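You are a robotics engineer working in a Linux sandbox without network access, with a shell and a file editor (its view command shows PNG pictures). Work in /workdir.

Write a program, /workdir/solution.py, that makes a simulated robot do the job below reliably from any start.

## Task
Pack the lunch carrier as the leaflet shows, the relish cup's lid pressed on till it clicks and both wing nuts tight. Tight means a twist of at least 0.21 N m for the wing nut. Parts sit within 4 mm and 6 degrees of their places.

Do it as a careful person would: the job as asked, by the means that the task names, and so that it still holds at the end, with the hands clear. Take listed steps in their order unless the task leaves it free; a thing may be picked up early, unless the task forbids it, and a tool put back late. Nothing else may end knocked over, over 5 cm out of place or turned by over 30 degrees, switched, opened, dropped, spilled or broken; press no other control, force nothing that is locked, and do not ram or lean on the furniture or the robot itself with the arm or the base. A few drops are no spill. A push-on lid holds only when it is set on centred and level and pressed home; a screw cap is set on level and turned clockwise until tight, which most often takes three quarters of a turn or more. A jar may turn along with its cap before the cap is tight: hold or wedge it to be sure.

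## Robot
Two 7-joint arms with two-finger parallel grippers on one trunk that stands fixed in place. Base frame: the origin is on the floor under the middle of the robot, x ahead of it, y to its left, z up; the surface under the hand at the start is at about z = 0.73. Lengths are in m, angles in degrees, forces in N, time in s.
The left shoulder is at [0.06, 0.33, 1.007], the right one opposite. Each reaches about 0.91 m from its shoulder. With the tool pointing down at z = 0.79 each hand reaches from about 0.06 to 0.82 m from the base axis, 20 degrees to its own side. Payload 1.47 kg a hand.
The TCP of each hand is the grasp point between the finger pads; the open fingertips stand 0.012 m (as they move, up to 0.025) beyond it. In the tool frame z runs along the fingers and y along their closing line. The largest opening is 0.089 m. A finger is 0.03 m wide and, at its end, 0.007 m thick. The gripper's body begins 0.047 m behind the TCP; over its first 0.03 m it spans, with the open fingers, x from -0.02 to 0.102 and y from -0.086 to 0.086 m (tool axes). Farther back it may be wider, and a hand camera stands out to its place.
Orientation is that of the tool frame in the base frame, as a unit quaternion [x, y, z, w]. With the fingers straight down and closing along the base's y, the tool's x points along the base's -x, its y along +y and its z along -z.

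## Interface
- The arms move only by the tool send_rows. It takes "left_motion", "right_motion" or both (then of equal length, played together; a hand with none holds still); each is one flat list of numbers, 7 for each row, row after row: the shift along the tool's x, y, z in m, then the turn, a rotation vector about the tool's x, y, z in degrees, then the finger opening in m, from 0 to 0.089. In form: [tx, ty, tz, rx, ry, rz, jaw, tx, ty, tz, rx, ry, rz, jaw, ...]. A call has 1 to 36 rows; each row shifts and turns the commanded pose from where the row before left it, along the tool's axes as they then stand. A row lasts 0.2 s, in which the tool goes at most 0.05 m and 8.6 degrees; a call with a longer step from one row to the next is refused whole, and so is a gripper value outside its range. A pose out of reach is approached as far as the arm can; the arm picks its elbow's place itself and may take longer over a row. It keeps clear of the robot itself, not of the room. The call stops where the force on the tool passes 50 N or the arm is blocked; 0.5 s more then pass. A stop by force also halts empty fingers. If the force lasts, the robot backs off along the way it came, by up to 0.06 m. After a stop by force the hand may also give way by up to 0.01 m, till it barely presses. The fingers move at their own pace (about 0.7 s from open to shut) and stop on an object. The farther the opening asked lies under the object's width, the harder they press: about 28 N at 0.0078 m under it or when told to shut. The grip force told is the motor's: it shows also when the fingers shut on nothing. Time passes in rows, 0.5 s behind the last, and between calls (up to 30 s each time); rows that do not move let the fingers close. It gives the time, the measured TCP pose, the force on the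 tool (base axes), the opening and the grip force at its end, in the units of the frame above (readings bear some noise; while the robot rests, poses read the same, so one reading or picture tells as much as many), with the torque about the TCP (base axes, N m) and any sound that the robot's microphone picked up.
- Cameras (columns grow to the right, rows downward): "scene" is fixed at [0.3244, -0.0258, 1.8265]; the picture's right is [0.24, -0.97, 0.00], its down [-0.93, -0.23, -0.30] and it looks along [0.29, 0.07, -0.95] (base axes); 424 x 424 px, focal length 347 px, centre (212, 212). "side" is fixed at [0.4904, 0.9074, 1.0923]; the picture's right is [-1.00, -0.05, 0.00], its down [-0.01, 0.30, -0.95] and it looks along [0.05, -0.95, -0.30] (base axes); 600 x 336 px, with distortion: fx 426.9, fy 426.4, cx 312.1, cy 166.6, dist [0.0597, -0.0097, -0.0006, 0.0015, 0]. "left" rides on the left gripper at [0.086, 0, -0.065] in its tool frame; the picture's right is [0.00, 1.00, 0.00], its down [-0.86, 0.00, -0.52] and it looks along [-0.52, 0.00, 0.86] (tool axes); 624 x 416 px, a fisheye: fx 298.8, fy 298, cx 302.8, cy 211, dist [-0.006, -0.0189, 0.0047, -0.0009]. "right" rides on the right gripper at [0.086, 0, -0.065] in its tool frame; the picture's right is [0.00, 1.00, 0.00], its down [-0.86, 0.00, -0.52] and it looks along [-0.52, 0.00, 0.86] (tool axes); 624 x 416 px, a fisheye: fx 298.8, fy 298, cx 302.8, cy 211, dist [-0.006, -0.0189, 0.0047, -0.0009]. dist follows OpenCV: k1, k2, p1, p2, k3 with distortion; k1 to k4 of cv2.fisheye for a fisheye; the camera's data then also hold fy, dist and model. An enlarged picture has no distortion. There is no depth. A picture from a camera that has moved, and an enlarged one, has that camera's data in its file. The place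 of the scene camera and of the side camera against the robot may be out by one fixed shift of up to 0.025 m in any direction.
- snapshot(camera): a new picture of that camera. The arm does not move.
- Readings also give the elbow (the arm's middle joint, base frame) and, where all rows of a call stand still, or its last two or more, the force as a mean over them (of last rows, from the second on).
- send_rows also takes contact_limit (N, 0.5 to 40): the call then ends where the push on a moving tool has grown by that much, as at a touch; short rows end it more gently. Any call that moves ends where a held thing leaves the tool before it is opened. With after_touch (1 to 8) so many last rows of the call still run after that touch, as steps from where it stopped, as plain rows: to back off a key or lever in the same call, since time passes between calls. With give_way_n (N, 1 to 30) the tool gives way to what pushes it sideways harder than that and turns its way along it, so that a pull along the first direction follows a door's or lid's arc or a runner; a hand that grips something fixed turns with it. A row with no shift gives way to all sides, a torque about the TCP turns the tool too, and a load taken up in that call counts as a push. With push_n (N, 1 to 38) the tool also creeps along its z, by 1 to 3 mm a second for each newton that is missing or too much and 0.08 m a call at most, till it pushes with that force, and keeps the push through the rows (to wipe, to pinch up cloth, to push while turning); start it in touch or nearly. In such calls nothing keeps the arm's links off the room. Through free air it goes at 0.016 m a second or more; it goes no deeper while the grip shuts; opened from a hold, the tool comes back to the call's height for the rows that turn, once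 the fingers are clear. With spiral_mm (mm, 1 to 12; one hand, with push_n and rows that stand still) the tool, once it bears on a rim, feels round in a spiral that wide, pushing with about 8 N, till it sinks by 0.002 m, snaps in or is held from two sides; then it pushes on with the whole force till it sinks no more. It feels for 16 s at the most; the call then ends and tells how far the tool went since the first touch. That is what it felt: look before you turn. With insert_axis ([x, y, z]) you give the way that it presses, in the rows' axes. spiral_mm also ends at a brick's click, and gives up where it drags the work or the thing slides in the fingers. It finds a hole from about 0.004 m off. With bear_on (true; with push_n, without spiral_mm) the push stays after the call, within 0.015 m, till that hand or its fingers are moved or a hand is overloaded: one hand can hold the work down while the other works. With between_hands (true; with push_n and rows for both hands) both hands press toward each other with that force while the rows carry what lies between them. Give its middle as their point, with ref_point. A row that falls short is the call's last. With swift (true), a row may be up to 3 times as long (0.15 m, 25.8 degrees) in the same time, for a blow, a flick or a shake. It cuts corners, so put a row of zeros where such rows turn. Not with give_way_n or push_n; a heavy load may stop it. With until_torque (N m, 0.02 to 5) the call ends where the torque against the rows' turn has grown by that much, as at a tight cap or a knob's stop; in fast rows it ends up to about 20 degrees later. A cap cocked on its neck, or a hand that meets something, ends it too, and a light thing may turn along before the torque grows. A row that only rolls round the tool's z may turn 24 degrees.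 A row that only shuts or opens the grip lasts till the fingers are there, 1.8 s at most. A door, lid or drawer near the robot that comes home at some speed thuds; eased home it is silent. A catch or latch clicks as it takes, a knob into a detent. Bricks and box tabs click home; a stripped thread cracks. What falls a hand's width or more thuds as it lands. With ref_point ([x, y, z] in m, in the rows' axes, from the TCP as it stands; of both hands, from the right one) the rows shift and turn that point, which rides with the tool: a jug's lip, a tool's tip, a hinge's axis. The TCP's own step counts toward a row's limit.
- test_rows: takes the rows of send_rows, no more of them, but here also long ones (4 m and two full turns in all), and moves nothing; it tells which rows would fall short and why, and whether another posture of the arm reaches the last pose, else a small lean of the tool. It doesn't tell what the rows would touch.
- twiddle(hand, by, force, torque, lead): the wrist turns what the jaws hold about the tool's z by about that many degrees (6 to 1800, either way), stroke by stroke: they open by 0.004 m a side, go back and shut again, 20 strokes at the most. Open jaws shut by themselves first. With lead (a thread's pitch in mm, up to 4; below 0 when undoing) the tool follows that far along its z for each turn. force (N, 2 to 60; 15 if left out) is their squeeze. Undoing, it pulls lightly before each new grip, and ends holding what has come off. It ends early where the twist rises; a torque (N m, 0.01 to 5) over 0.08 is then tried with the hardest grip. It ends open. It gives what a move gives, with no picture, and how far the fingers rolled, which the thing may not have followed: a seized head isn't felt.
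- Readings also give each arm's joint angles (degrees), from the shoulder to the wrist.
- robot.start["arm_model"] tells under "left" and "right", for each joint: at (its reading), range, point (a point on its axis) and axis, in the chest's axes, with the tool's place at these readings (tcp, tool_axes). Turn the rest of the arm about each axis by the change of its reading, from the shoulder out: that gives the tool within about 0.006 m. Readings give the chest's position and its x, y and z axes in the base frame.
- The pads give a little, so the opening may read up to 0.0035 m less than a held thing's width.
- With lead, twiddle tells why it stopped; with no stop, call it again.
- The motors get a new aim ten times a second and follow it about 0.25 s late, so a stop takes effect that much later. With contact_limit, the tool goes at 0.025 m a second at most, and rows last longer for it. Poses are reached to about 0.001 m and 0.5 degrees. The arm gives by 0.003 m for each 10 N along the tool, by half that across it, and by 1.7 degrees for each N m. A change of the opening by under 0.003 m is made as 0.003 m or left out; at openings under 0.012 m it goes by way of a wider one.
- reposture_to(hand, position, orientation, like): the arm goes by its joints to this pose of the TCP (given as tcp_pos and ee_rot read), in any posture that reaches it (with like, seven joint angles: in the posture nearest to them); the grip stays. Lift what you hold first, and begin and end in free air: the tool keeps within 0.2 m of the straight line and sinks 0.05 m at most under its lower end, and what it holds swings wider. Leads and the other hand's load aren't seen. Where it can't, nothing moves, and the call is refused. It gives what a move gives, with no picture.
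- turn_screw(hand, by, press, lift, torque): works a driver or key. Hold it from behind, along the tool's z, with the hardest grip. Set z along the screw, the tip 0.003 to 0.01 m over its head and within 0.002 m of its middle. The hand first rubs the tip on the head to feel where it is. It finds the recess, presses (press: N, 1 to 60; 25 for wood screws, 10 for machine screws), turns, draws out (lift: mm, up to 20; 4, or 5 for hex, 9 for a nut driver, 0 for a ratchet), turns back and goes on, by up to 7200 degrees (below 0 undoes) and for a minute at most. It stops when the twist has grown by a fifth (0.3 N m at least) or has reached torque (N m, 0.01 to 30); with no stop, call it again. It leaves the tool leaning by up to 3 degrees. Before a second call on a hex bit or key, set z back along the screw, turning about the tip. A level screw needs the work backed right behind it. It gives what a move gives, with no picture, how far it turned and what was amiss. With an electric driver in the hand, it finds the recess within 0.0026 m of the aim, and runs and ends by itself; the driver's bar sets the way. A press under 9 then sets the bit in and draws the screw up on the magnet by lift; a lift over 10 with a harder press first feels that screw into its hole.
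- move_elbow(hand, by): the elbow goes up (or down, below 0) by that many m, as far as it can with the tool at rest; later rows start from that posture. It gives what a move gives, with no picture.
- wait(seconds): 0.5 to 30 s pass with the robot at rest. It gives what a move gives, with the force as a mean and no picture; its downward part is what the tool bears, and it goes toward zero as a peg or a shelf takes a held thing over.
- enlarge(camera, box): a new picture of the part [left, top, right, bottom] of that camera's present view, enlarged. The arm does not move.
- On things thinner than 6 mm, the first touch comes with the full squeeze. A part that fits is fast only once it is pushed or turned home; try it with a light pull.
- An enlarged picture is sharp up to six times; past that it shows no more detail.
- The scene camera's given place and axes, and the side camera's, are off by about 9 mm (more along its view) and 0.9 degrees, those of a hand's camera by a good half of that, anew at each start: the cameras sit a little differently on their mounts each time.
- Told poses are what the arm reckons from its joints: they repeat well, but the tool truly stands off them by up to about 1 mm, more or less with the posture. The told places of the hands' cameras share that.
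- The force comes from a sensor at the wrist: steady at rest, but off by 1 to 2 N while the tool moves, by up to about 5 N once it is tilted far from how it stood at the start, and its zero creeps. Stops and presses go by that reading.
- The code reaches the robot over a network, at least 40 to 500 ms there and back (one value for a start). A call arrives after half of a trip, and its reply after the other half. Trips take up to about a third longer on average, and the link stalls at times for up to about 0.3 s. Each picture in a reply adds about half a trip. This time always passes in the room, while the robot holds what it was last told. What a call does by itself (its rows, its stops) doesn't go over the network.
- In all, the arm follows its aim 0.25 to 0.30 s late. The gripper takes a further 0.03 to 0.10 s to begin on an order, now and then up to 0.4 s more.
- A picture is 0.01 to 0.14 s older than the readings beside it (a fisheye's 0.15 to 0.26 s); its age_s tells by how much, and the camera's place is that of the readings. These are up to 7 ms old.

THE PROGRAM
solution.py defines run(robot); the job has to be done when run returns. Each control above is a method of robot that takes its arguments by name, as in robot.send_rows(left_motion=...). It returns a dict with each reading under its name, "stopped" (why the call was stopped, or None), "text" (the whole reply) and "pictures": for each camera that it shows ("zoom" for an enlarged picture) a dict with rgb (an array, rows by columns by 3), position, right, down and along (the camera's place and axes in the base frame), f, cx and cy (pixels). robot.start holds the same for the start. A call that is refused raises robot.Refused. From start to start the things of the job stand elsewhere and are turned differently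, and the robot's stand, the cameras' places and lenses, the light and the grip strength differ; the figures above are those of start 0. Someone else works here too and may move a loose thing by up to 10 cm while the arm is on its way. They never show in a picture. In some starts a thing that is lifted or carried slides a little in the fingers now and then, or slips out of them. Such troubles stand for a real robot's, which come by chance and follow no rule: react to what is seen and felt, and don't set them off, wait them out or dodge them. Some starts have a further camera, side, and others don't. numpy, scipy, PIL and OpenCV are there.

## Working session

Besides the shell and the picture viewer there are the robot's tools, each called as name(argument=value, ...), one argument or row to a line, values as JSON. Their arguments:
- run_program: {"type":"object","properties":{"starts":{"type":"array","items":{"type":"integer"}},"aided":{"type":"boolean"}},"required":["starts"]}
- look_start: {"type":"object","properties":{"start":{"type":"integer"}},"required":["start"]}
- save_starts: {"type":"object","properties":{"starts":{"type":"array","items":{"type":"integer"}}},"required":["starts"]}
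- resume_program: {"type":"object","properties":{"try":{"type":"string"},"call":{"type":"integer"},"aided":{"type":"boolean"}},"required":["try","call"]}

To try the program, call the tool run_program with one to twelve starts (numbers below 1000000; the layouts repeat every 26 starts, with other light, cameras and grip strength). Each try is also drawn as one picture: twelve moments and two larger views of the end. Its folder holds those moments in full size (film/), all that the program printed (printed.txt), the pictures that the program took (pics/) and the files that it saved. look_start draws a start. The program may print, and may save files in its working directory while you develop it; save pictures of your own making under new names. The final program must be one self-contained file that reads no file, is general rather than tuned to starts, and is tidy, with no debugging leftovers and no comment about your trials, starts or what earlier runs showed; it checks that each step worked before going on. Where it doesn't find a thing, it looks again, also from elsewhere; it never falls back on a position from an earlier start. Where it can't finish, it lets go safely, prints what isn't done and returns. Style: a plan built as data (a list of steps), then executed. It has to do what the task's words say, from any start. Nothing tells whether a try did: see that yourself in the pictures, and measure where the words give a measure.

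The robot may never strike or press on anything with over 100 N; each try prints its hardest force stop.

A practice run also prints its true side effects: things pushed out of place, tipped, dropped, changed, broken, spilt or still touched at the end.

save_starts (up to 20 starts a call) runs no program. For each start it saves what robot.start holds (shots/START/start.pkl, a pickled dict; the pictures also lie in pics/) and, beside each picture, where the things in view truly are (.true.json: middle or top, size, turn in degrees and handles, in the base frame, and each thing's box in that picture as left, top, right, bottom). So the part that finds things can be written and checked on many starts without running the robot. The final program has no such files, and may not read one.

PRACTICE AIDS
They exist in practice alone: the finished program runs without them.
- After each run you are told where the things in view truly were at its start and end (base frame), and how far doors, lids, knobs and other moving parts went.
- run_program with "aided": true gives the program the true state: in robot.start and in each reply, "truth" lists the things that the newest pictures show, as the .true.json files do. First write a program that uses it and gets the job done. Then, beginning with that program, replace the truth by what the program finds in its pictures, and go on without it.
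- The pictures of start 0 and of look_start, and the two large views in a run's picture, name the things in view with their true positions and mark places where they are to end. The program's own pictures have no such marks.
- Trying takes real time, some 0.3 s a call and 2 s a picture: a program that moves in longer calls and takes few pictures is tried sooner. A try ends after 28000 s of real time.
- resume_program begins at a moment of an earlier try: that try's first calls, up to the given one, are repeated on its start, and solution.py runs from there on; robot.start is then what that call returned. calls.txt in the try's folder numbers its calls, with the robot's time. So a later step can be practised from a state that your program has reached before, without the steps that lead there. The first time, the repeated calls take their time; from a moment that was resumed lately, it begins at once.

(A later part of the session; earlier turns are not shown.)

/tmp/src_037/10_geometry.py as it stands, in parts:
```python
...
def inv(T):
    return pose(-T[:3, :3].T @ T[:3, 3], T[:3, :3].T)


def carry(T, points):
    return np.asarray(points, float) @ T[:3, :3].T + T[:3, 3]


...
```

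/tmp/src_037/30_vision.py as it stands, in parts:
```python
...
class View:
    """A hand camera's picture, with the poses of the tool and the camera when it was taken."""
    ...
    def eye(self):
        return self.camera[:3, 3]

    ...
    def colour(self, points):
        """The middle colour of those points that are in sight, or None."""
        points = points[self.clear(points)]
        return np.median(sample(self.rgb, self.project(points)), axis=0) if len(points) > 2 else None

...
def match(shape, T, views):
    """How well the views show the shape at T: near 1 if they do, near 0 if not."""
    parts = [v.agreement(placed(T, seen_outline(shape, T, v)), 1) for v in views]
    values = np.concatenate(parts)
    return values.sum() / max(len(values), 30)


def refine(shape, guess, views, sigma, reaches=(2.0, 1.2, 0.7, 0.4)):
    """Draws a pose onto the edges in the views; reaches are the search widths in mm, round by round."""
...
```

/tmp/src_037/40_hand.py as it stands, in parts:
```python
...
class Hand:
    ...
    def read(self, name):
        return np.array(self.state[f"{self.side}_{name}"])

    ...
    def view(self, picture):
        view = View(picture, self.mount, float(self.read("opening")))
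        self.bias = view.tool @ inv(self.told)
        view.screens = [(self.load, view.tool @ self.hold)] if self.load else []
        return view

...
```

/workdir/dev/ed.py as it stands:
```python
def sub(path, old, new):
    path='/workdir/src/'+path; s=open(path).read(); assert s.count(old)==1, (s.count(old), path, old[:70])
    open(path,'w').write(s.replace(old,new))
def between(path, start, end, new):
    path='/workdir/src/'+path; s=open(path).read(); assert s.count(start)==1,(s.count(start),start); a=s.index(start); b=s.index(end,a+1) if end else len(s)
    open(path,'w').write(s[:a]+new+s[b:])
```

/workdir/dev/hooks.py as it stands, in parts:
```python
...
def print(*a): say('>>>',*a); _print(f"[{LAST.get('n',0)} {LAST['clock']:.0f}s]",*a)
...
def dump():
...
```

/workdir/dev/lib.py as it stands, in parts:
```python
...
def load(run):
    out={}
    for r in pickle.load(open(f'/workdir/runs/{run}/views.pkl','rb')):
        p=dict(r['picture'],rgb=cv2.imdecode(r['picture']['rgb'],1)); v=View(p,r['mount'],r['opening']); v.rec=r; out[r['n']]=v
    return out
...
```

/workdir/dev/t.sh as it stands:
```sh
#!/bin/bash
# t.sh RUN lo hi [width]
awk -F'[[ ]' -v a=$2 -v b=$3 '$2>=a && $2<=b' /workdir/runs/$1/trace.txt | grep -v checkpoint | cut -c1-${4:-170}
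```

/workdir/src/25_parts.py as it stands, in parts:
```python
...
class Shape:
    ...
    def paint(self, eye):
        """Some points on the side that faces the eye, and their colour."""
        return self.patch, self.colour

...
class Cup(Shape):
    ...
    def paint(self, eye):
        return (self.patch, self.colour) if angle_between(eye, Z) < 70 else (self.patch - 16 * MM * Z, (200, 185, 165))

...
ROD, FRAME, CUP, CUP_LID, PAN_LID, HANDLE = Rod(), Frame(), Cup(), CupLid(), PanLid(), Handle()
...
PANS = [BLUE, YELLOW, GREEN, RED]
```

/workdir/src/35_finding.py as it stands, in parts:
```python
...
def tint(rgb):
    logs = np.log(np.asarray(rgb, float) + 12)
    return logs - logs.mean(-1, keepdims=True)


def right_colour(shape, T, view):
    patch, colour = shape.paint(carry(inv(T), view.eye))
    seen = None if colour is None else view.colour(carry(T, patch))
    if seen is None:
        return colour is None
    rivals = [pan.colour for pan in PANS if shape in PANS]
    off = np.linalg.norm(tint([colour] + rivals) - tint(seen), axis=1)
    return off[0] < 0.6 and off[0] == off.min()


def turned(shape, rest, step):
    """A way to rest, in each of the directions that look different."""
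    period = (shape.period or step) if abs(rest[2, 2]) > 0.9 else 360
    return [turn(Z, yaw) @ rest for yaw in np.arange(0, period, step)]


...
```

View /tmp/m.png

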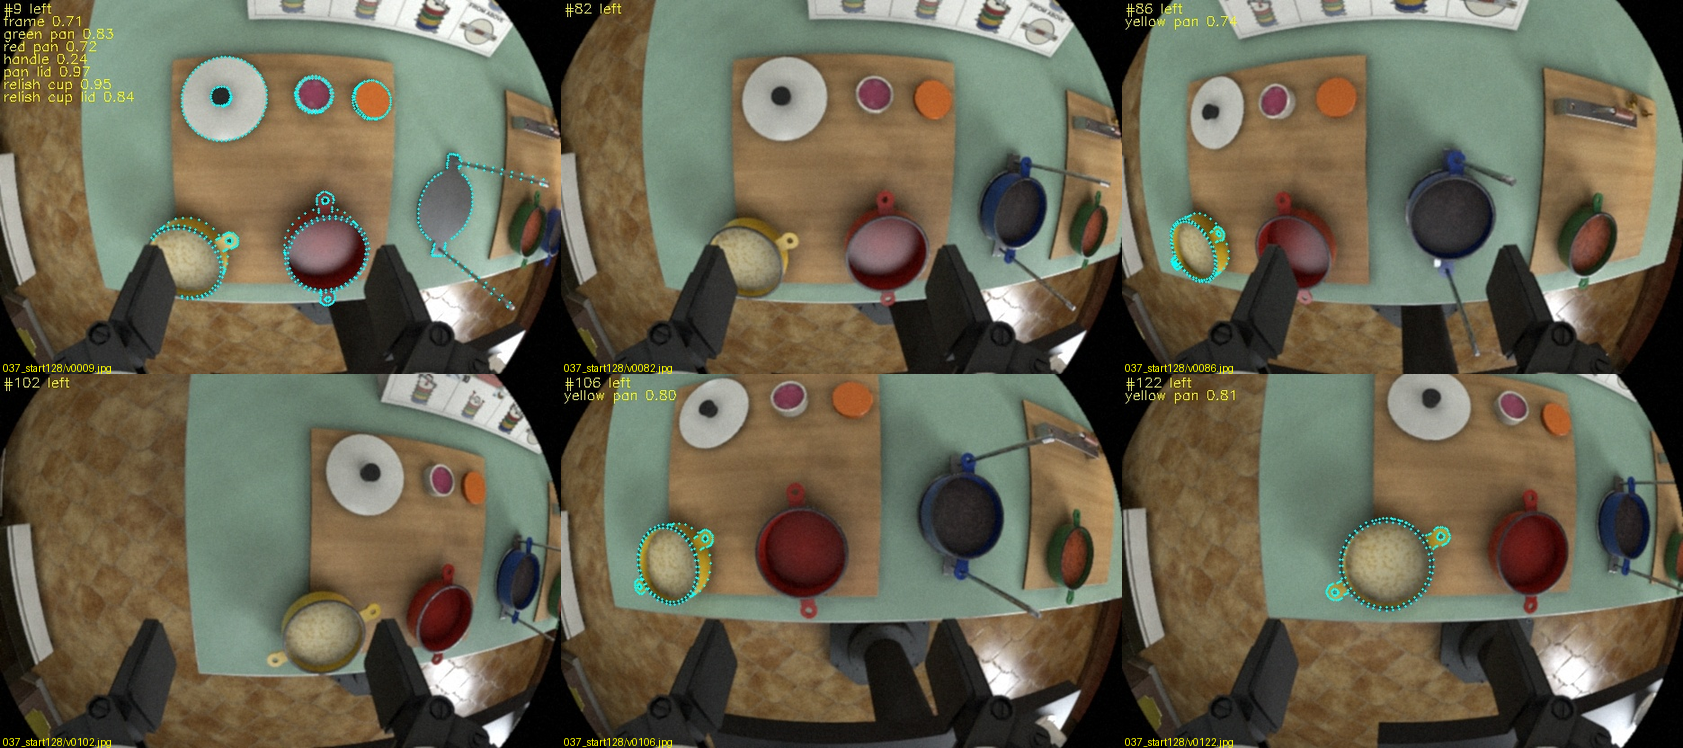

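```bash
cd /workdir; cat > /tmp/hue.py <<'E'
exec(open('/workdir/dev/lib.py').read())
import os
def hue(c):
    c=np.asarray(c,float); return (c-c.min(-1,keepdims=True))/(np.ptp(c,axis=-1,keepdims=True)+1e-6)
rows=[]
for run in sorted(glob.glob('/workdir/runs/0[23][0-9]_*/views.pkl')):
    name=run.split('/')[-2]
    if name[:3] not in('028','029','030','035','037'): continue
    recs=pickle.load(open(run,'rb'))
    # true homes: the close sightings just before each pick
    homes={}
    for r in recs:
        for p in PANS+[CUP,CUP_LID,HANDLE,PAN_LID]:
            f=r['fits'].get(p.name)
            if f and f[0]>.6 and r['picture'].get('model')!='fisheye' and p not in homes and f[1][2,3]<.745 and abs(f[1][1,3])>.05: homes[p]=(r['n'],f[1])
    for r in recs:
        if r['picture'].get('model')=='fisheye' or any(n==r['n'] for n,_ in homes.values()):
            todo=[p for p,(n,T) in homes.items() if r['n']<=n]
            if not todo: continue
            v=View(dict(r['picture'],rgb=cv2.imdecode(r['picture']['rgb'],1)),r['mount'],r['opening'])
            for p in todo:
                T=homes[p][1]
                if abs(T[1,3]-v.eye[1])>.36: continue
                T=refine(p,T,[v],p.leeway,(4,3,2,1))
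                if match(p,T,[v])<.55: continue
                c=v.colour(carry(T,p.patch))
                if c is not None: rows.append((p.name,name,r['n'],c,right_colour(p,T,v)))
pickle.dump(rows,open('/tmp/hue.pkl','wb'))
for p in PANS+[CUP,CUP_LID,HANDLE,PAN_LID]:
    R=[r for r in rows if r[0]==p.name]; C=np.array([r[3] for r in R]); H=hue(C); d=np.linalg.norm(H-hue(p.colour),axis=1); sat=np.ptp(C,axis=1)/C.max(1)
    rival=np.min([np.linalg.norm(H-hue(q.colour),axis=1) for q in PANS if q is not p],0)
    print(p.name,len(R),'old wrong',sum(not r[4] for r in R),'median hue',np.median(H,0),'ref',hue(p.colour),'d pct',np.percentile(d,[50,90,100]),'sat',np.percentile(sat,[0,10,50]),'rival min',rival.min().round(2))
    for k in np.argsort(-d)[:3]: print('     ',R[k][1:4],d[k].round(2),sat[k].round(2))
E
time python /tmp/hue.py
```

```text
blue pan 81 old wrong 0 median hue [0.   0.23 1.  ] ref [0.  0.2 1. ] d pct [0.03 0.05 0.08] sat [0.45 0.53 0.62] rival min 1.1
      ('037_start126', 22, array([ 47. ,  53.5, 102.5])) 0.08 0.54
      ('030_start112', 22, array([31. , 46. , 85.5])) 0.08 0.64
      ('029_start102', 28, array([32., 46., 85.])) 0.06 0.62
yellow pan 86 old wrong 10 median hue [1.   0.73 0.  ] ref [1.   0.72 0.  ] d pct [0.02 0.07 0.11] sat [0.48 0.59 0.74] rival min 0.57
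      ('030_start112', 8, array([163. , 132.5,  85. ])) 0.11 0.48
      ('030_start108', 81, array([198.5, 152.5,  78.5])) 0.11 0.6
      ('030_start108', 8, array([195. , 151. ,  79.5])) 0.1 0.59
green pan 121 old wrong 0 median hue [0. 1. 0.] ref [0.   1.   0.17] d pct [0.17 0.21 0.3 ] sat [0.25 0.31 0.4 ] rival min 0.8
      ('028_start6', 113, array([ 78., 121.,  64.])) 0.3 0.47
      ('030_start117', 19, array([60. , 81.5, 53. ])) 0.3 0.35
      ('037_start129', 22, array([49. , 81. , 39.5])) 0.28 0.51
red pan 127 old wrong 7 median hue [1.   0.08 0.  ] ref [1.   0.04 0.  ] d pct [0.04 0.07 0.16] sat [0.38 0.46 0.71] rival min 0.6
      ('030_start111', 95, array([140. ,  84.5,  93. ])) 0.16 0.4
      ('030_start111', 208, array([132.5,  81.5,  88.5])) 0.14 0.38
      ('030_start111', 52, array([132.5,  80. ,  87. ])) 0.14 0.4
relish cup 129 old wrong 0 median hue [1.   0.   0.21] ref [1.  0.  0.3] d pct [0.1  0.15 0.23] sat [0.35 0.52 0.55] rival min 0.08
      ('028_start6', 203, array([161.5,  71. ,  77. ])) 0.23 0.56
      ('028_start6', 8, array([159.5,  65. ,  73. ])) 0.22 0.59
      ('037_start129', 22, array([142.,  60.,  68.])) 0.2 0.58
relish cup lid 155 old wrong 0 median hue [1.   0.37 0.  ] ref [1.   0.36 0.  ] d pct [0.01 0.02 0.04] sat [0.69 0.76 0.79] rival min 0.29
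      ('030_start115', 8, array([207., 110.,  45.])) 0.04 0.78
      ('030_start115', 23, array([208., 107.,  40.])) 0.04 0.81
      ('037_start130', 8, array([161.,  83.,  32.])) 0.03 0.8
handle 103 old wrong 0 median hue [1.   0.28 0.  ] ref [1.   0.24 0.  ] d pct [0.04 0.07 0.1 ] sat [0.43 0.48 0.52] rival min 0.16
      ('029_start102', 418, array([47., 33., 26.])) 0.1 0.45
      ('030_start115', 19, array([135. ,  87.5,  64. ])) 0.1 0.53
      ('037_start129', 18, array([121. ,  73.5,  50. ])) 0.1 0.59
pan lid 110 old wrong 0 median hue [1.   0.67 0.  ] ref [1.   0.67 0.  ] d pct [0.06 0.19 1.17] sat [0.04 0.06 0.14] rival min 0.0
      ('029_start102', 22, array([117., 123., 120.])) 1.17 0.05
      ('029_start102', 162, array([125.5, 133. , 129. ])) 1.15 0.06
      ('029_start102', 378, array([176.5, 179.5, 170. ])) 0.46 0.05
real	0m27.865s
user	0m26.587s
sys	0m1.307s
```

```bash
cd /workdir; dev/t.sh 037_start123 385 530 200; echo; dev/t.sh 037_start129 455 560 200
```

```text
[386 581s] hold vs plan [-0.5 -1.   1.4 -0.6  0.  -0.5] q0.85 jaw 15.6 24.9
[387 584s] feel True load [530.8 -64.  908.5] y100.3 t0.1 F [ 0.   0.1 -1.4]
[393 591s] lined [-0.3  0.2 -0.5] asked [ 1.9 -0.1  1.2]
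[394 595s] feel True load [532.  -64.4 886.2] y100.3 t0.1 F [-0.4  0.5 -1.4]
[397 597s] rod [519.6   8.7 930.9] was [519.8   8.6 929.8] elev 80 q0.85
[398 598s] feel False load [532.8 -64.5 884.9] y100.3 t0.2 F [ 0.2  0.  -0.3]
[403 603s] sight handle [532.9 -63.4 884.7] y100.9 t1.2 q0.76
[403 603s] #### set the first wing nut on a rod
[409 610s] survey r (0.62, 0.29) second wing nut:0.76 known 11
[409 610s] == first wing nut right grip [12.2 17.1 12. ] y-33.3 t97.1 at [ 807.2 -379.4  739.3] y-140.6 t82.7
[409 610s] == first wing nut right grip [12.2 17.1 12. ] y-33.3 t97.1 at [ 807.2 -379.4  739.3] y-140.6 t82.7
[414 623s] sight first wing nut [ 804.8 -381.6  737.7] y-140.3 t82.3 q0.80
[414 623s] >>> Could not set the first wing nut on a rod: there is no free way to take the first wing nut.
[414 623s] #### look over the table and find the frame
[421 637s] survey l (0.62, 0.29)  known 9
[427 646s] survey r (0.62, 0.29)  known 9
[431 651s] follow pan lid [534.4 -63.4 888. ] y60.2 t1.6 q0.57 frame [533.5 -63.9 729.8] y100.1 t0.0
[432 651s] follow handle [533.7 -63.6 884.2] y100.7 t0.9 q0.73 frame [533.6 -64.4 729.8] y99.9 t0.0
[432 651s] #### set the first wing nut on a rod
[439 658s] survey r (0.62, 0.29) second wing nut:0.74 known 11
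[439 658s] == first wing nut right grip [12.1 17.1 12. ] y-33.2 t97.2 at [ 807.3 -380.   738.5] y-140.2 t82.6
[439 658s] == first wing nut right grip [12.1 17.1 12. ] y-33.2 t97.2 at [ 807.3 -380.   738.5] y-140.2 t82.6
[444 671s] sight first wing nut [ 804.8 -381.8  738. ] y-140.3 t82.3 q0.80
[444 671s] >>> Could not set the first wing nut on a rod: there is no free way to take the first wing nut.
[444 671s] #### look over the table and find the frame
[451 685s] survey l (0.62, 0.29)  known 9
[459 696s] survey r (0.62, 0.29)  known 9
[463 700s] follow pan lid [534.4 -63.4 887.9] y60.0 t0.7 q0.58 frame [533.5 -63.9 729.8] y99.9 t0.0
[464 700s] follow handle [533.7 -64.  884.8] y100.8 t1.2 q0.73 frame [533.7 -64.9 729.8] y100.0 t0.0
[464 700s] #### set the first wing nut on a rod
[470 706s] survey r (0.62, 0.29) second wing nut:0.76 known 11
[470 706s] == first wing nut right grip [ 6.5 21.4 15.1] y-90.0 t118.4 at [ 807.2 -379.9  738.3] y-140.2 t82.5
[475 719s] sight first wing nut [ 805.8 -380.2  736.1] y-140.1 t81.9 q0.80
[475 719s] == first wing nut right grip [ 6.5 21.2 15. ] y-90.0 t118.4 at [ 805.8 -380.2  736.1] y-140.1 t81.9
[479 724s] sight first wing nut [ 806.2 -380.8  735.8] y-140.1 t82.1 q0.74
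[481 727s] feel True tool [ 800.2 -369.9  764.3] y138.0 t159.5 F [-0.4  0.4  2.4]
[482 728s] feel False tool [ 800.4 -370.2  764.3] y138.1 t159.6 F [0.  0.1 0.8]
[484 731s] closed r [ 800.6 -369.8  766.3] y138.0 t159.7 lag [-0.6  0.3 -1.9] F [0.1 0.3 2.8] M [-0.05  0.03  0.01] jaw 20.7 0.1
[487 733s] >>> Could not set the first wing nut on a rod: the first wing nut is not in the fingers as it was.
[487 733s] #### look over the table and find the frame
[496 752s] survey l (0.62, 0.29)  known 9
[503 761s] survey r (0.62, 0.29)  known 9
[507 766s] follow pan lid [534.3 -63.6 888. ] y60.0 t4.5 q0.57 frame [533.4 -64.1 729.8] y100.0 t0.0
[508 766s] follow handle [533.6 -63.5 884. ] y100.6 t0.9 q0.74 frame [533.5 -64.3 729.8] y99.9 t0.0
[508 766s] #### set the first wing nut on a rod
[513 772s] seek first wing nut z738 q0.80 [ 814.  -378.2  739.6] y-142.2 t87.4
[514 772s] survey r (0.62, 0.29) second wing nut:0.74 known 11
[514 772s] == first wing nut right grip [11.8 18.3 10.4] y-31.3 t92.5 at [ 814.  -378.2  739.6] y-142.2 t87.4
[514 772s] == first wing nut right grip [11.8 18.3 10.4] y-31.3 t92.5 at [ 814.  -378.2  739.6] y-142.2 t87.4
[519 785s] sight first wing nut [ 811.9 -380.5  738. ] y-141.9 t86.8 q0.82
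[519 785s] >>> Could not set the first wing nut on a rod: there is no free way to take the first wing nut.
[519 785s] #### look over the table and find the frame
[526 800s] survey l (0.62, 0.29)  known 9

[455 710s] rod [524.4 157.9 931.2] was [524.6 157.7 930.1] elev 78 q0.79
[456 712s] feel False load [543.6  86.4 885.3] y104.3 t0.2 F [0.7 0.2 0.8]
[461 717s] sight handle [543.2  87.2 885.2] y104.5 t0.7 q0.70
[461 717s] #### set the first wing nut on a rod
[472 725s] survey r (0.62, 0.29) second wing nut:0.68 known 11
[472 725s] == first wing nut right grip [-6.2 20.6  9.2] y-90.0 t104.2 at [ 795.7 -262.7  745.8] y-108.7 t90.3
[477 745s] sight first wing nut [ 793.6 -263.3  745.1] y-108.4 t90.0 q0.77
[477 745s] == first wing nut right grip [-6.2 20.5  9.2] y-90.0 t104.2 at [ 793.6 -263.3  745.1] y-108.4 t90.0
[480 749s] sight first wing nut [ 794.5 -263.4  745. ] y-108.6 t90.2 q0.72
[482 753s] feel True tool [ 785.5 -261.3  769.8] y156.8 t165.6 F [0.4 0.7 1. ]
[483 756s] feel False tool [ 786.1 -261.2  766.2] y156.8 t165.5 F [0.4 0.5 1.2]
[485 763s] closed r [ 785.2 -262.2  767.4] y156.6 t165.6 lag [ 0.1 -1.3 -1.3] F [-0.4 -0.4  4.1] M [-0.02  0.19  0.  ] jaw 20.4 0.2
[489 767s] >>> Could not set the first wing nut on a rod: the first wing nut is not in the fingers as it was.
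[489 767s] #### look over the table and find the frame
[497 786s] survey l (0.62, 0.29)  known 9
[504 796s] survey r (0.62, 0.29)  known 9
[508 802s] follow pan lid [545.   85.2 888.1] y20.5 t3.4 q0.56 frame [544.1  86.3 730.1] y104.2 t0.0
[509 802s] follow handle [545.1  86.2 885.2] y104.5 t0.7 q0.73 frame [544.6  85.  730.1] y104.2 t0.0
[509 802s] #### set the first wing nut on a rod
[515 810s] seek first wing nut z738 q0.75 [ 804.5 -270.8  737.5] y174.2 t23.4
[520 810s] survey r (0.62, 0.29) second wing nut:0.11 known 10
[520 810s] >>> Could not set the first wing nut on a rod: there is no free way to take the first wing nut.
[520 810s] #### look over the table and find the frame
[527 829s] survey l (0.62, 0.29)  known 9
[534 839s] survey r (0.62, 0.29)  known 9
[538 845s] follow pan lid [544.6  85.5 887.7] y20.5 t0.6 q0.55 frame [543.7  86.6 730.1] y104.2 t0.0
[539 845s] follow handle [545.   86.2 885.2] y104.5 t0.7 q0.73 frame [544.5  85.  730.1] y104.2 t0.0
[539 845s] #### set the first wing nut on a rod
[544 852s] seek first wing nut z738 q0.65 [ 804.  -270.5  742.1] y-5.9 t8.9
[549 852s] survey r (0.62, 0.29) second wing nut:0.12 known 10
[549 852s] == first wing nut right grip [-5.3 -2.1 28.2] y-90.0 t160.5 at [ 804.  -270.5  742.1] y-5.9 t8.9
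[554 872s] sight first wing nut [ 804.  -271.8  734.9] y-5.7 t24.3 q0.85
[554 872s] >>> Could not set the first wing nut on a rod: there is no free way to take the first wing nut.
[554 872s] #### look over the table and find the frame
```

```bash
cd /workdir; python dev/mont.py 4 0.62 runs/037_start123/v{0408,0414,0475,0479,0487,0519}.jpg runs/037_start129/v{0477,0480,0489,0515,0554}.jpg; ls runs/037_start123/v04[0-1]*.jpg; python - <<'E'
exec(open('/workdir/dev/ed.py').read())
between('35_finding.py','def right_colour(','def turned(','''def hue(rgb):
    """A colour without its share of white, which glare adds to."""
    return np.subtract(rgb, min(rgb)) / max(np.ptp(rgb), 0.15 * max(rgb), 1)


def right_colour(shape, T, view):
    patch, colour = shape.paint(carry(inv(T), view.eye))
    seen = None if colour is None else view.colour(carry(T, patch))
    if seen is None:
        return colour is None
    if shape in PANS:
        return np.linalg.norm(hue(colour) - hue(seen)) < 0.42
    return np.linalg.norm(tint(colour) - tint(seen)) < 0.6


''')
E
```

```text
runs/037_start123/v0403.jpg
runs/037_start123/v0407.jpg
runs/037_start123/v0408.jpg
runs/037_start123/v0409.jpg
runs/037_start123/v0414.jpg
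```

View /tmp/m.png

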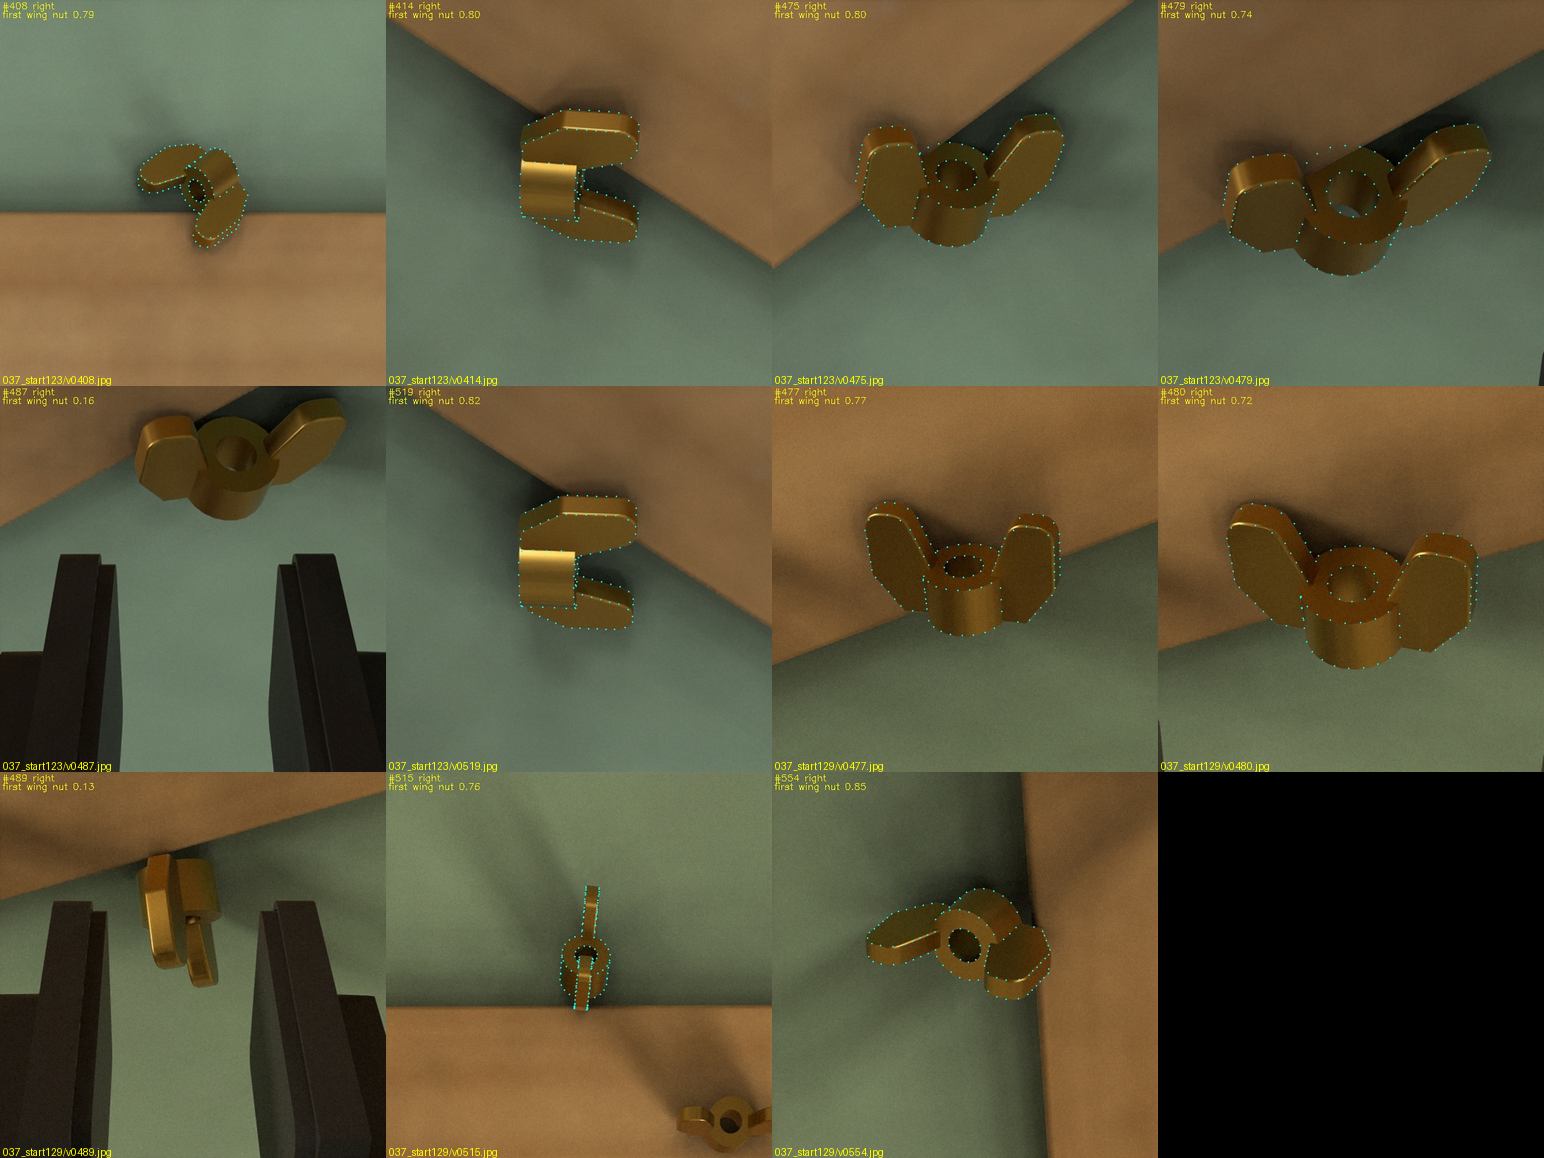

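```bash
cd /workdir; dev/t.sh 037_start130 765 1010 175
```

```text
[766 1225s] feel True tool [ 692.3 -337.2  765.3] y58.1 t179.1 F [-1.   0.5  0.9]
[767 1228s] feel False tool [ 693.2 -337.7  762.4] y58.1 t179.2 F [-0.8  0.2  0.9]
[768 1229s] closed r [ 692.6 -337.7  763.3] y58.5 t179.2 lag [-0.3 -0.5 -0.9] F [-1.1 -0.5  2.8] M [-0.16 -0.19  0.03] jaw 31.4 21.7
[771 1232s] hold vs plan [ 0.  -0.1  0.7 -0.4 -0.3  1.4] q0.81 jaw 31.4 22.1
[775 1251s] feel True load [560.4  27.3 962.9] y40.6 t0.5 F [-2.1  0.1 -2.2]
[776 1252s] feel True load [560.1  27.4 952.7] y40.6 t0.5 F [-2.3  0.  -2.4]
[779 1255s] rod [593.8  43.8 930.2] was [593.9  43.4 930.4] elev -19 q0.68
[780 1260s] feel True load [619.5  72.9 978.1] y40.5 t0.5 F [-2.1  0.2 -2.3]
[781 1261s] feel True load [619.9  72.7 967.9] y40.5 t0.5 F [-2.   0.  -1.8]
[784 1263s] rod [594.3  44.4 930.2] was [593.9  43.4 930.4] elev -13 q0.80
[784 1263s] frame [588.1 -30.2 730.5] y84.8 t0.0 miss 0.04
[788 1267s] hold vs plan [-0.2  0.3  0.8 -0.5  0.1 -2.4] q0.80 jaw 31.1 21.5
[795 1277s] lined [-0.1 -0.1  0.5] asked [ 3.7  0.6 -2. ]
[796 1280s] feel False load [594.8  42.8 927.2] y39.6 t0.4 F [-2.4  0.1 -2. ]
[801 1285s] sight second wing nut [590.3  45.2 925.5] y3.3 t0.4 q0.74
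[801 1285s] >>> Could not set the second wing nut on the other rod: the second wing nut does not sit as it should.
[801 1285s] #### look over the table and find the frame
[809 1308s] survey l (0.62, 0.29)  known 10
[815 1317s] survey r (0.62, 0.29)  known 10
[825 1322s] #### set the second wing nut on the other rod
[825 1322s] == second wing nut left grip [-0. -0. 29.] y-90.0 t180.0 at [590.1  45.7 924.9] y3.7 t0.5
[832 1346s] sight second wing nut [590.8  45.7 924.2] y3.5 t0.8 q0.84
[832 1346s] == second wing nut left grip [-2.  10.4 29.5] y-90.0 t170.4 at [590.8  45.7 924.2] y3.5 t0.8
[836 1352s] sight second wing nut [590.7  46.6 924.3] y3.5 t0.9 q0.82
[838 1356s] feel True tool [587.5  57.1 955.7] y-86.4 t170.0 F [ 0.3  0.3 -0.2]
[839 1358s] feel True tool [588.6  57.6 949.7] y-86.4 t169.8 F [ 0.   0.3 -0.5]
[840 1360s] closed l [588.6  57.6 949.5] y-86.3 t169.7 lag [-0.2 -0.8 -0.8] F [ 2.6  0.8 -0.4] M [-0.11  0.    0.03] jaw 32.6 27.3
[844 1365s] hold vs plan [ 0.   1.3  3.7  8.5 -1.3  2.6] q0.80 jaw 32.6 26.8
[847 1372s] feel False load [584.4  44.4 985.6] y10.0 t0.2 F [  0.3   1.4 -10.3]
[847 1372s] >>> Could not set the second wing nut on the other rod: the left hand met something beside the rod.
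[847 1372s] #### look over the table and find the frame
[850 1375s] feel True load [584.  44. 989.] y9.9 t0.4 F [  0.2   0.4 -15.7]
[851 1377s] stop: stopped in row 9 (left hand): the held thing left the tool; the commanded pose is now the measured one
[851 1377s] >>> Could not look over the table and find the frame: the left arm was stopped: stopped in row 9 (left hand): the held thing left the tool; the commanded pose is n
[851 1377s] #### look over the table and find the frame
[856 1386s] survey l (0.62, 0.29)  known 10
[862 1395s] survey r (0.62, 0.29)  known 10
[870 1400s] seek second wing nut z895 q0.76 [553.3 113.2 926.7] y171.9 t0.1
[870 1400s] #### set the second wing nut on the other rod
[870 1400s] == second wing nut left grip [ 0.  0. 29.] y90.0 t180.0 at [553.3 113.2 926.7] y171.9 t0.1
[876 1419s] sight second wing nut [554.  112.4 926.7] y171.8 t0.8 q0.75
[876 1419s] == second wing nut left grip [ 0.  0. 29.] y90.0 t180.0 at [554.  112.4 926.7] y171.8 t0.8
[882 1427s] sight second wing nut [554.4 113.2 926.2] y171.4 t0.5 q0.77
[884 1430s] feel True tool [554.  113.1 954.3] y-98.7 t179.4 F [ 0.6  0.4 -0.7]
[885 1433s] feel True tool [554.  113.3 947.8] y-98.7 t179.4 F [ 0.3  0.1 -0.3]
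[886 1435s] closed l [554.2 113.1 948. ] y-98.7 t179.4 lag [0.4 0.1 2.2] F [0.3 0.4 0. ] M [-0.04  0.03  0.02] jaw 31.4 27.0
[889 1437s] hold vs plan [-0.2  0.9  7.1  8.6  0.6  0.9] q0.79 jaw 31.4 27.0
[892 1445s] feel False load [579.4  56.9 976.5] y174.8 t0.2 F [  0.6  -0.6 -11.8]
[892 1445s] >>> Could not set the second wing nut on the other rod: the left hand met something beside the rod.
[892 1445s] #### set the second wing nut on the other rod
[895 1448s] feel True load [579.3  57.3 988.1] y174.8 t0.3 F [  0.1   0.4 -16.3]
[897 1450s] hold vs plan [-0.1  6.4  5.5 40.1 -0.5  2.6] q0.84 jaw 31.8 27.8
[898 1458s] stop: stopped in row 36 (left hand): the held thing left the tool; the commanded pose is now the measured one
[898 1458s] >>> Could not set the second wing nut on the other rod: the left arm was stopped: stopped in row 36 (left hand): the held thing left the tool; the commanded pose i
[898 1458s] #### look over the table and find the frame
[906 1472s] survey l (0.62, 0.29)  known 10
[912 1481s] survey r (0.62, 0.29)  known 10
[918 1486s] seek second wing nut z895 q0.73 [564.1  19.8 924.2] y145.6 t14.9
[918 1486s] #### set the second wing nut on the other rod
[918 1486s] == second wing nut left grip [ 6.7  5.8 26.5] y-103.2 t156.8 at [564.1  19.8 924.2] y145.6 t14.9
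[918 1486s] == second wing nut left grip [ 6.7  5.8 26.5] y-103.2 t156.8 at [564.1  19.8 924.2] y145.6 t14.9
[924 1502s] sight second wing nut [567.   19.5 924.2] y144.0 t6.1 q0.86
[924 1502s] == second wing nut left grip [ 3.1 -0.  26.4] y-144.1 t171.5 at [567.   19.5 924.2] y144.0 t6.1
[929 1508s] sight second wing nut [566.5  19.  924.9] y144.3 t5.4 q0.83
[931 1512s] feel True tool [564.1  18.7 951.1] y-0.5 t173.6 F [ 0.8  0.3 -0.9]
[932 1515s] feel False tool [563.9  18.3 945.7] y-0.5 t173.6 F [-0.3  0.5  0.6]
[933 1516s] closed l [564.7  18.7 946.9] y-0.5 t173.6 lag [ 0.9 -0.4 -1.1] F [0.8 0.3 1.3] M [0.   0.07 0.02] jaw 13.3 17.4
[937 1520s] >>> Could not set the second wing nut on the other rod: the second wing nut is not in the fingers as it was.
[937 1520s] #### look over the table and find the frame
[938 1523s] feel True load [567.4  19.4 990.4] y144.3 t5.4 F [ 0.6  0.3 -1. ]
[944 1534s] feel False load [559.  180.2 742.1] y144.2 t5.3 F [ 0.4  0.4 -0.5]
[946 1536s] put down at [559.9 181.  740.2] y144.3 t5.4
[950 1542s] survey l (0.62, 0.29)  known 10
[956 1550s] survey r (0.62, 0.29)  known 10
[960 1556s] follow pan lid [611.2  72.5 893. ] y-0.0 t5.5 q0.45 frame [608.8  72.4 730.5] y84.8 t0.0
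[965 1561s] follow pan lid [611.8  73.1 893.9] y-0.0 t3.5 q0.58 frame [609.4  73.  730.5] y84.8 t0.0
[966 1561s] follow handle [612.6  72.  886.1] y44.6 t3.8 q0.59 frame [612.4  72.3 730.5] y44.3 t0.0
[966 1561s] #### set the second wing nut on the other rod
[975 1568s] survey r (0.62, 0.29) second wing nut:0.17 known 10
[983 1583s] seek second wing nut z738 q0.86 [559.2 178.3 736. ] y163.3 t0.5
[983 1583s] survey l (0.62, 0.29) second wing nut:0.86 known 11
[983 1583s] == second wing nut left grip [ -0.  -15.8  29.2] y-90.0 t157.5 at [559.2 178.3 736. ] y163.3 t0.5
[988 1597s] sight second wing nut [559.  179.3 737.1] y163.8 t0.8 q0.85
[988 1597s] == second wing nut left grip [ -0.  -15.8  29.1] y-90.0 t157.5 at [559.  179.3 737.1] y163.8 t0.8
[992 1604s] sight second wing nut [558.9 179.4 736.9] y163.8 t0.5 q0.87
[994 1607s] feel True tool [563.3 193.3 768.2] y73.9 t157.9 F [ 0.5  0.5 -0.1]
[995 1609s] feel False tool [563.1 194.4 764.8] y73.9 t158.0 F [0.  0.1 0.4]
[996 1611s] closed l [563.3 194.5 765.5] y73.8 t157.9 lag [-0.1  0.2 -0.7] F [-0.1  0.4  2. ] M [-0.04  0.12 -0.01] jaw 31.8 27.4
[1000 1614s] hold vs plan [ 0.  -0.4  0.5 -0.  -0.2 -0.2] q0.89 jaw 31.8 27.4
[1003 1622s] feel True load [634.9 123.7 961.9] y179.2 t0.2 F [ 0.4  0.  -0.7]
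[1004 1623s] feel True load [635.  123.9 951.4] y179.2 t0.2 F [ 0.6  0.4 -0.9]
[1006 1624s] >>> Could not set the second wing nut on the other rod: a rod is not where it was.
[1006 1624s] #### look over the table and find the frame
[1007 1627s] feel True load [634.9 124.4 985.8] y179.2 t0.1 F [ 0.7  0.  -0.8]
```

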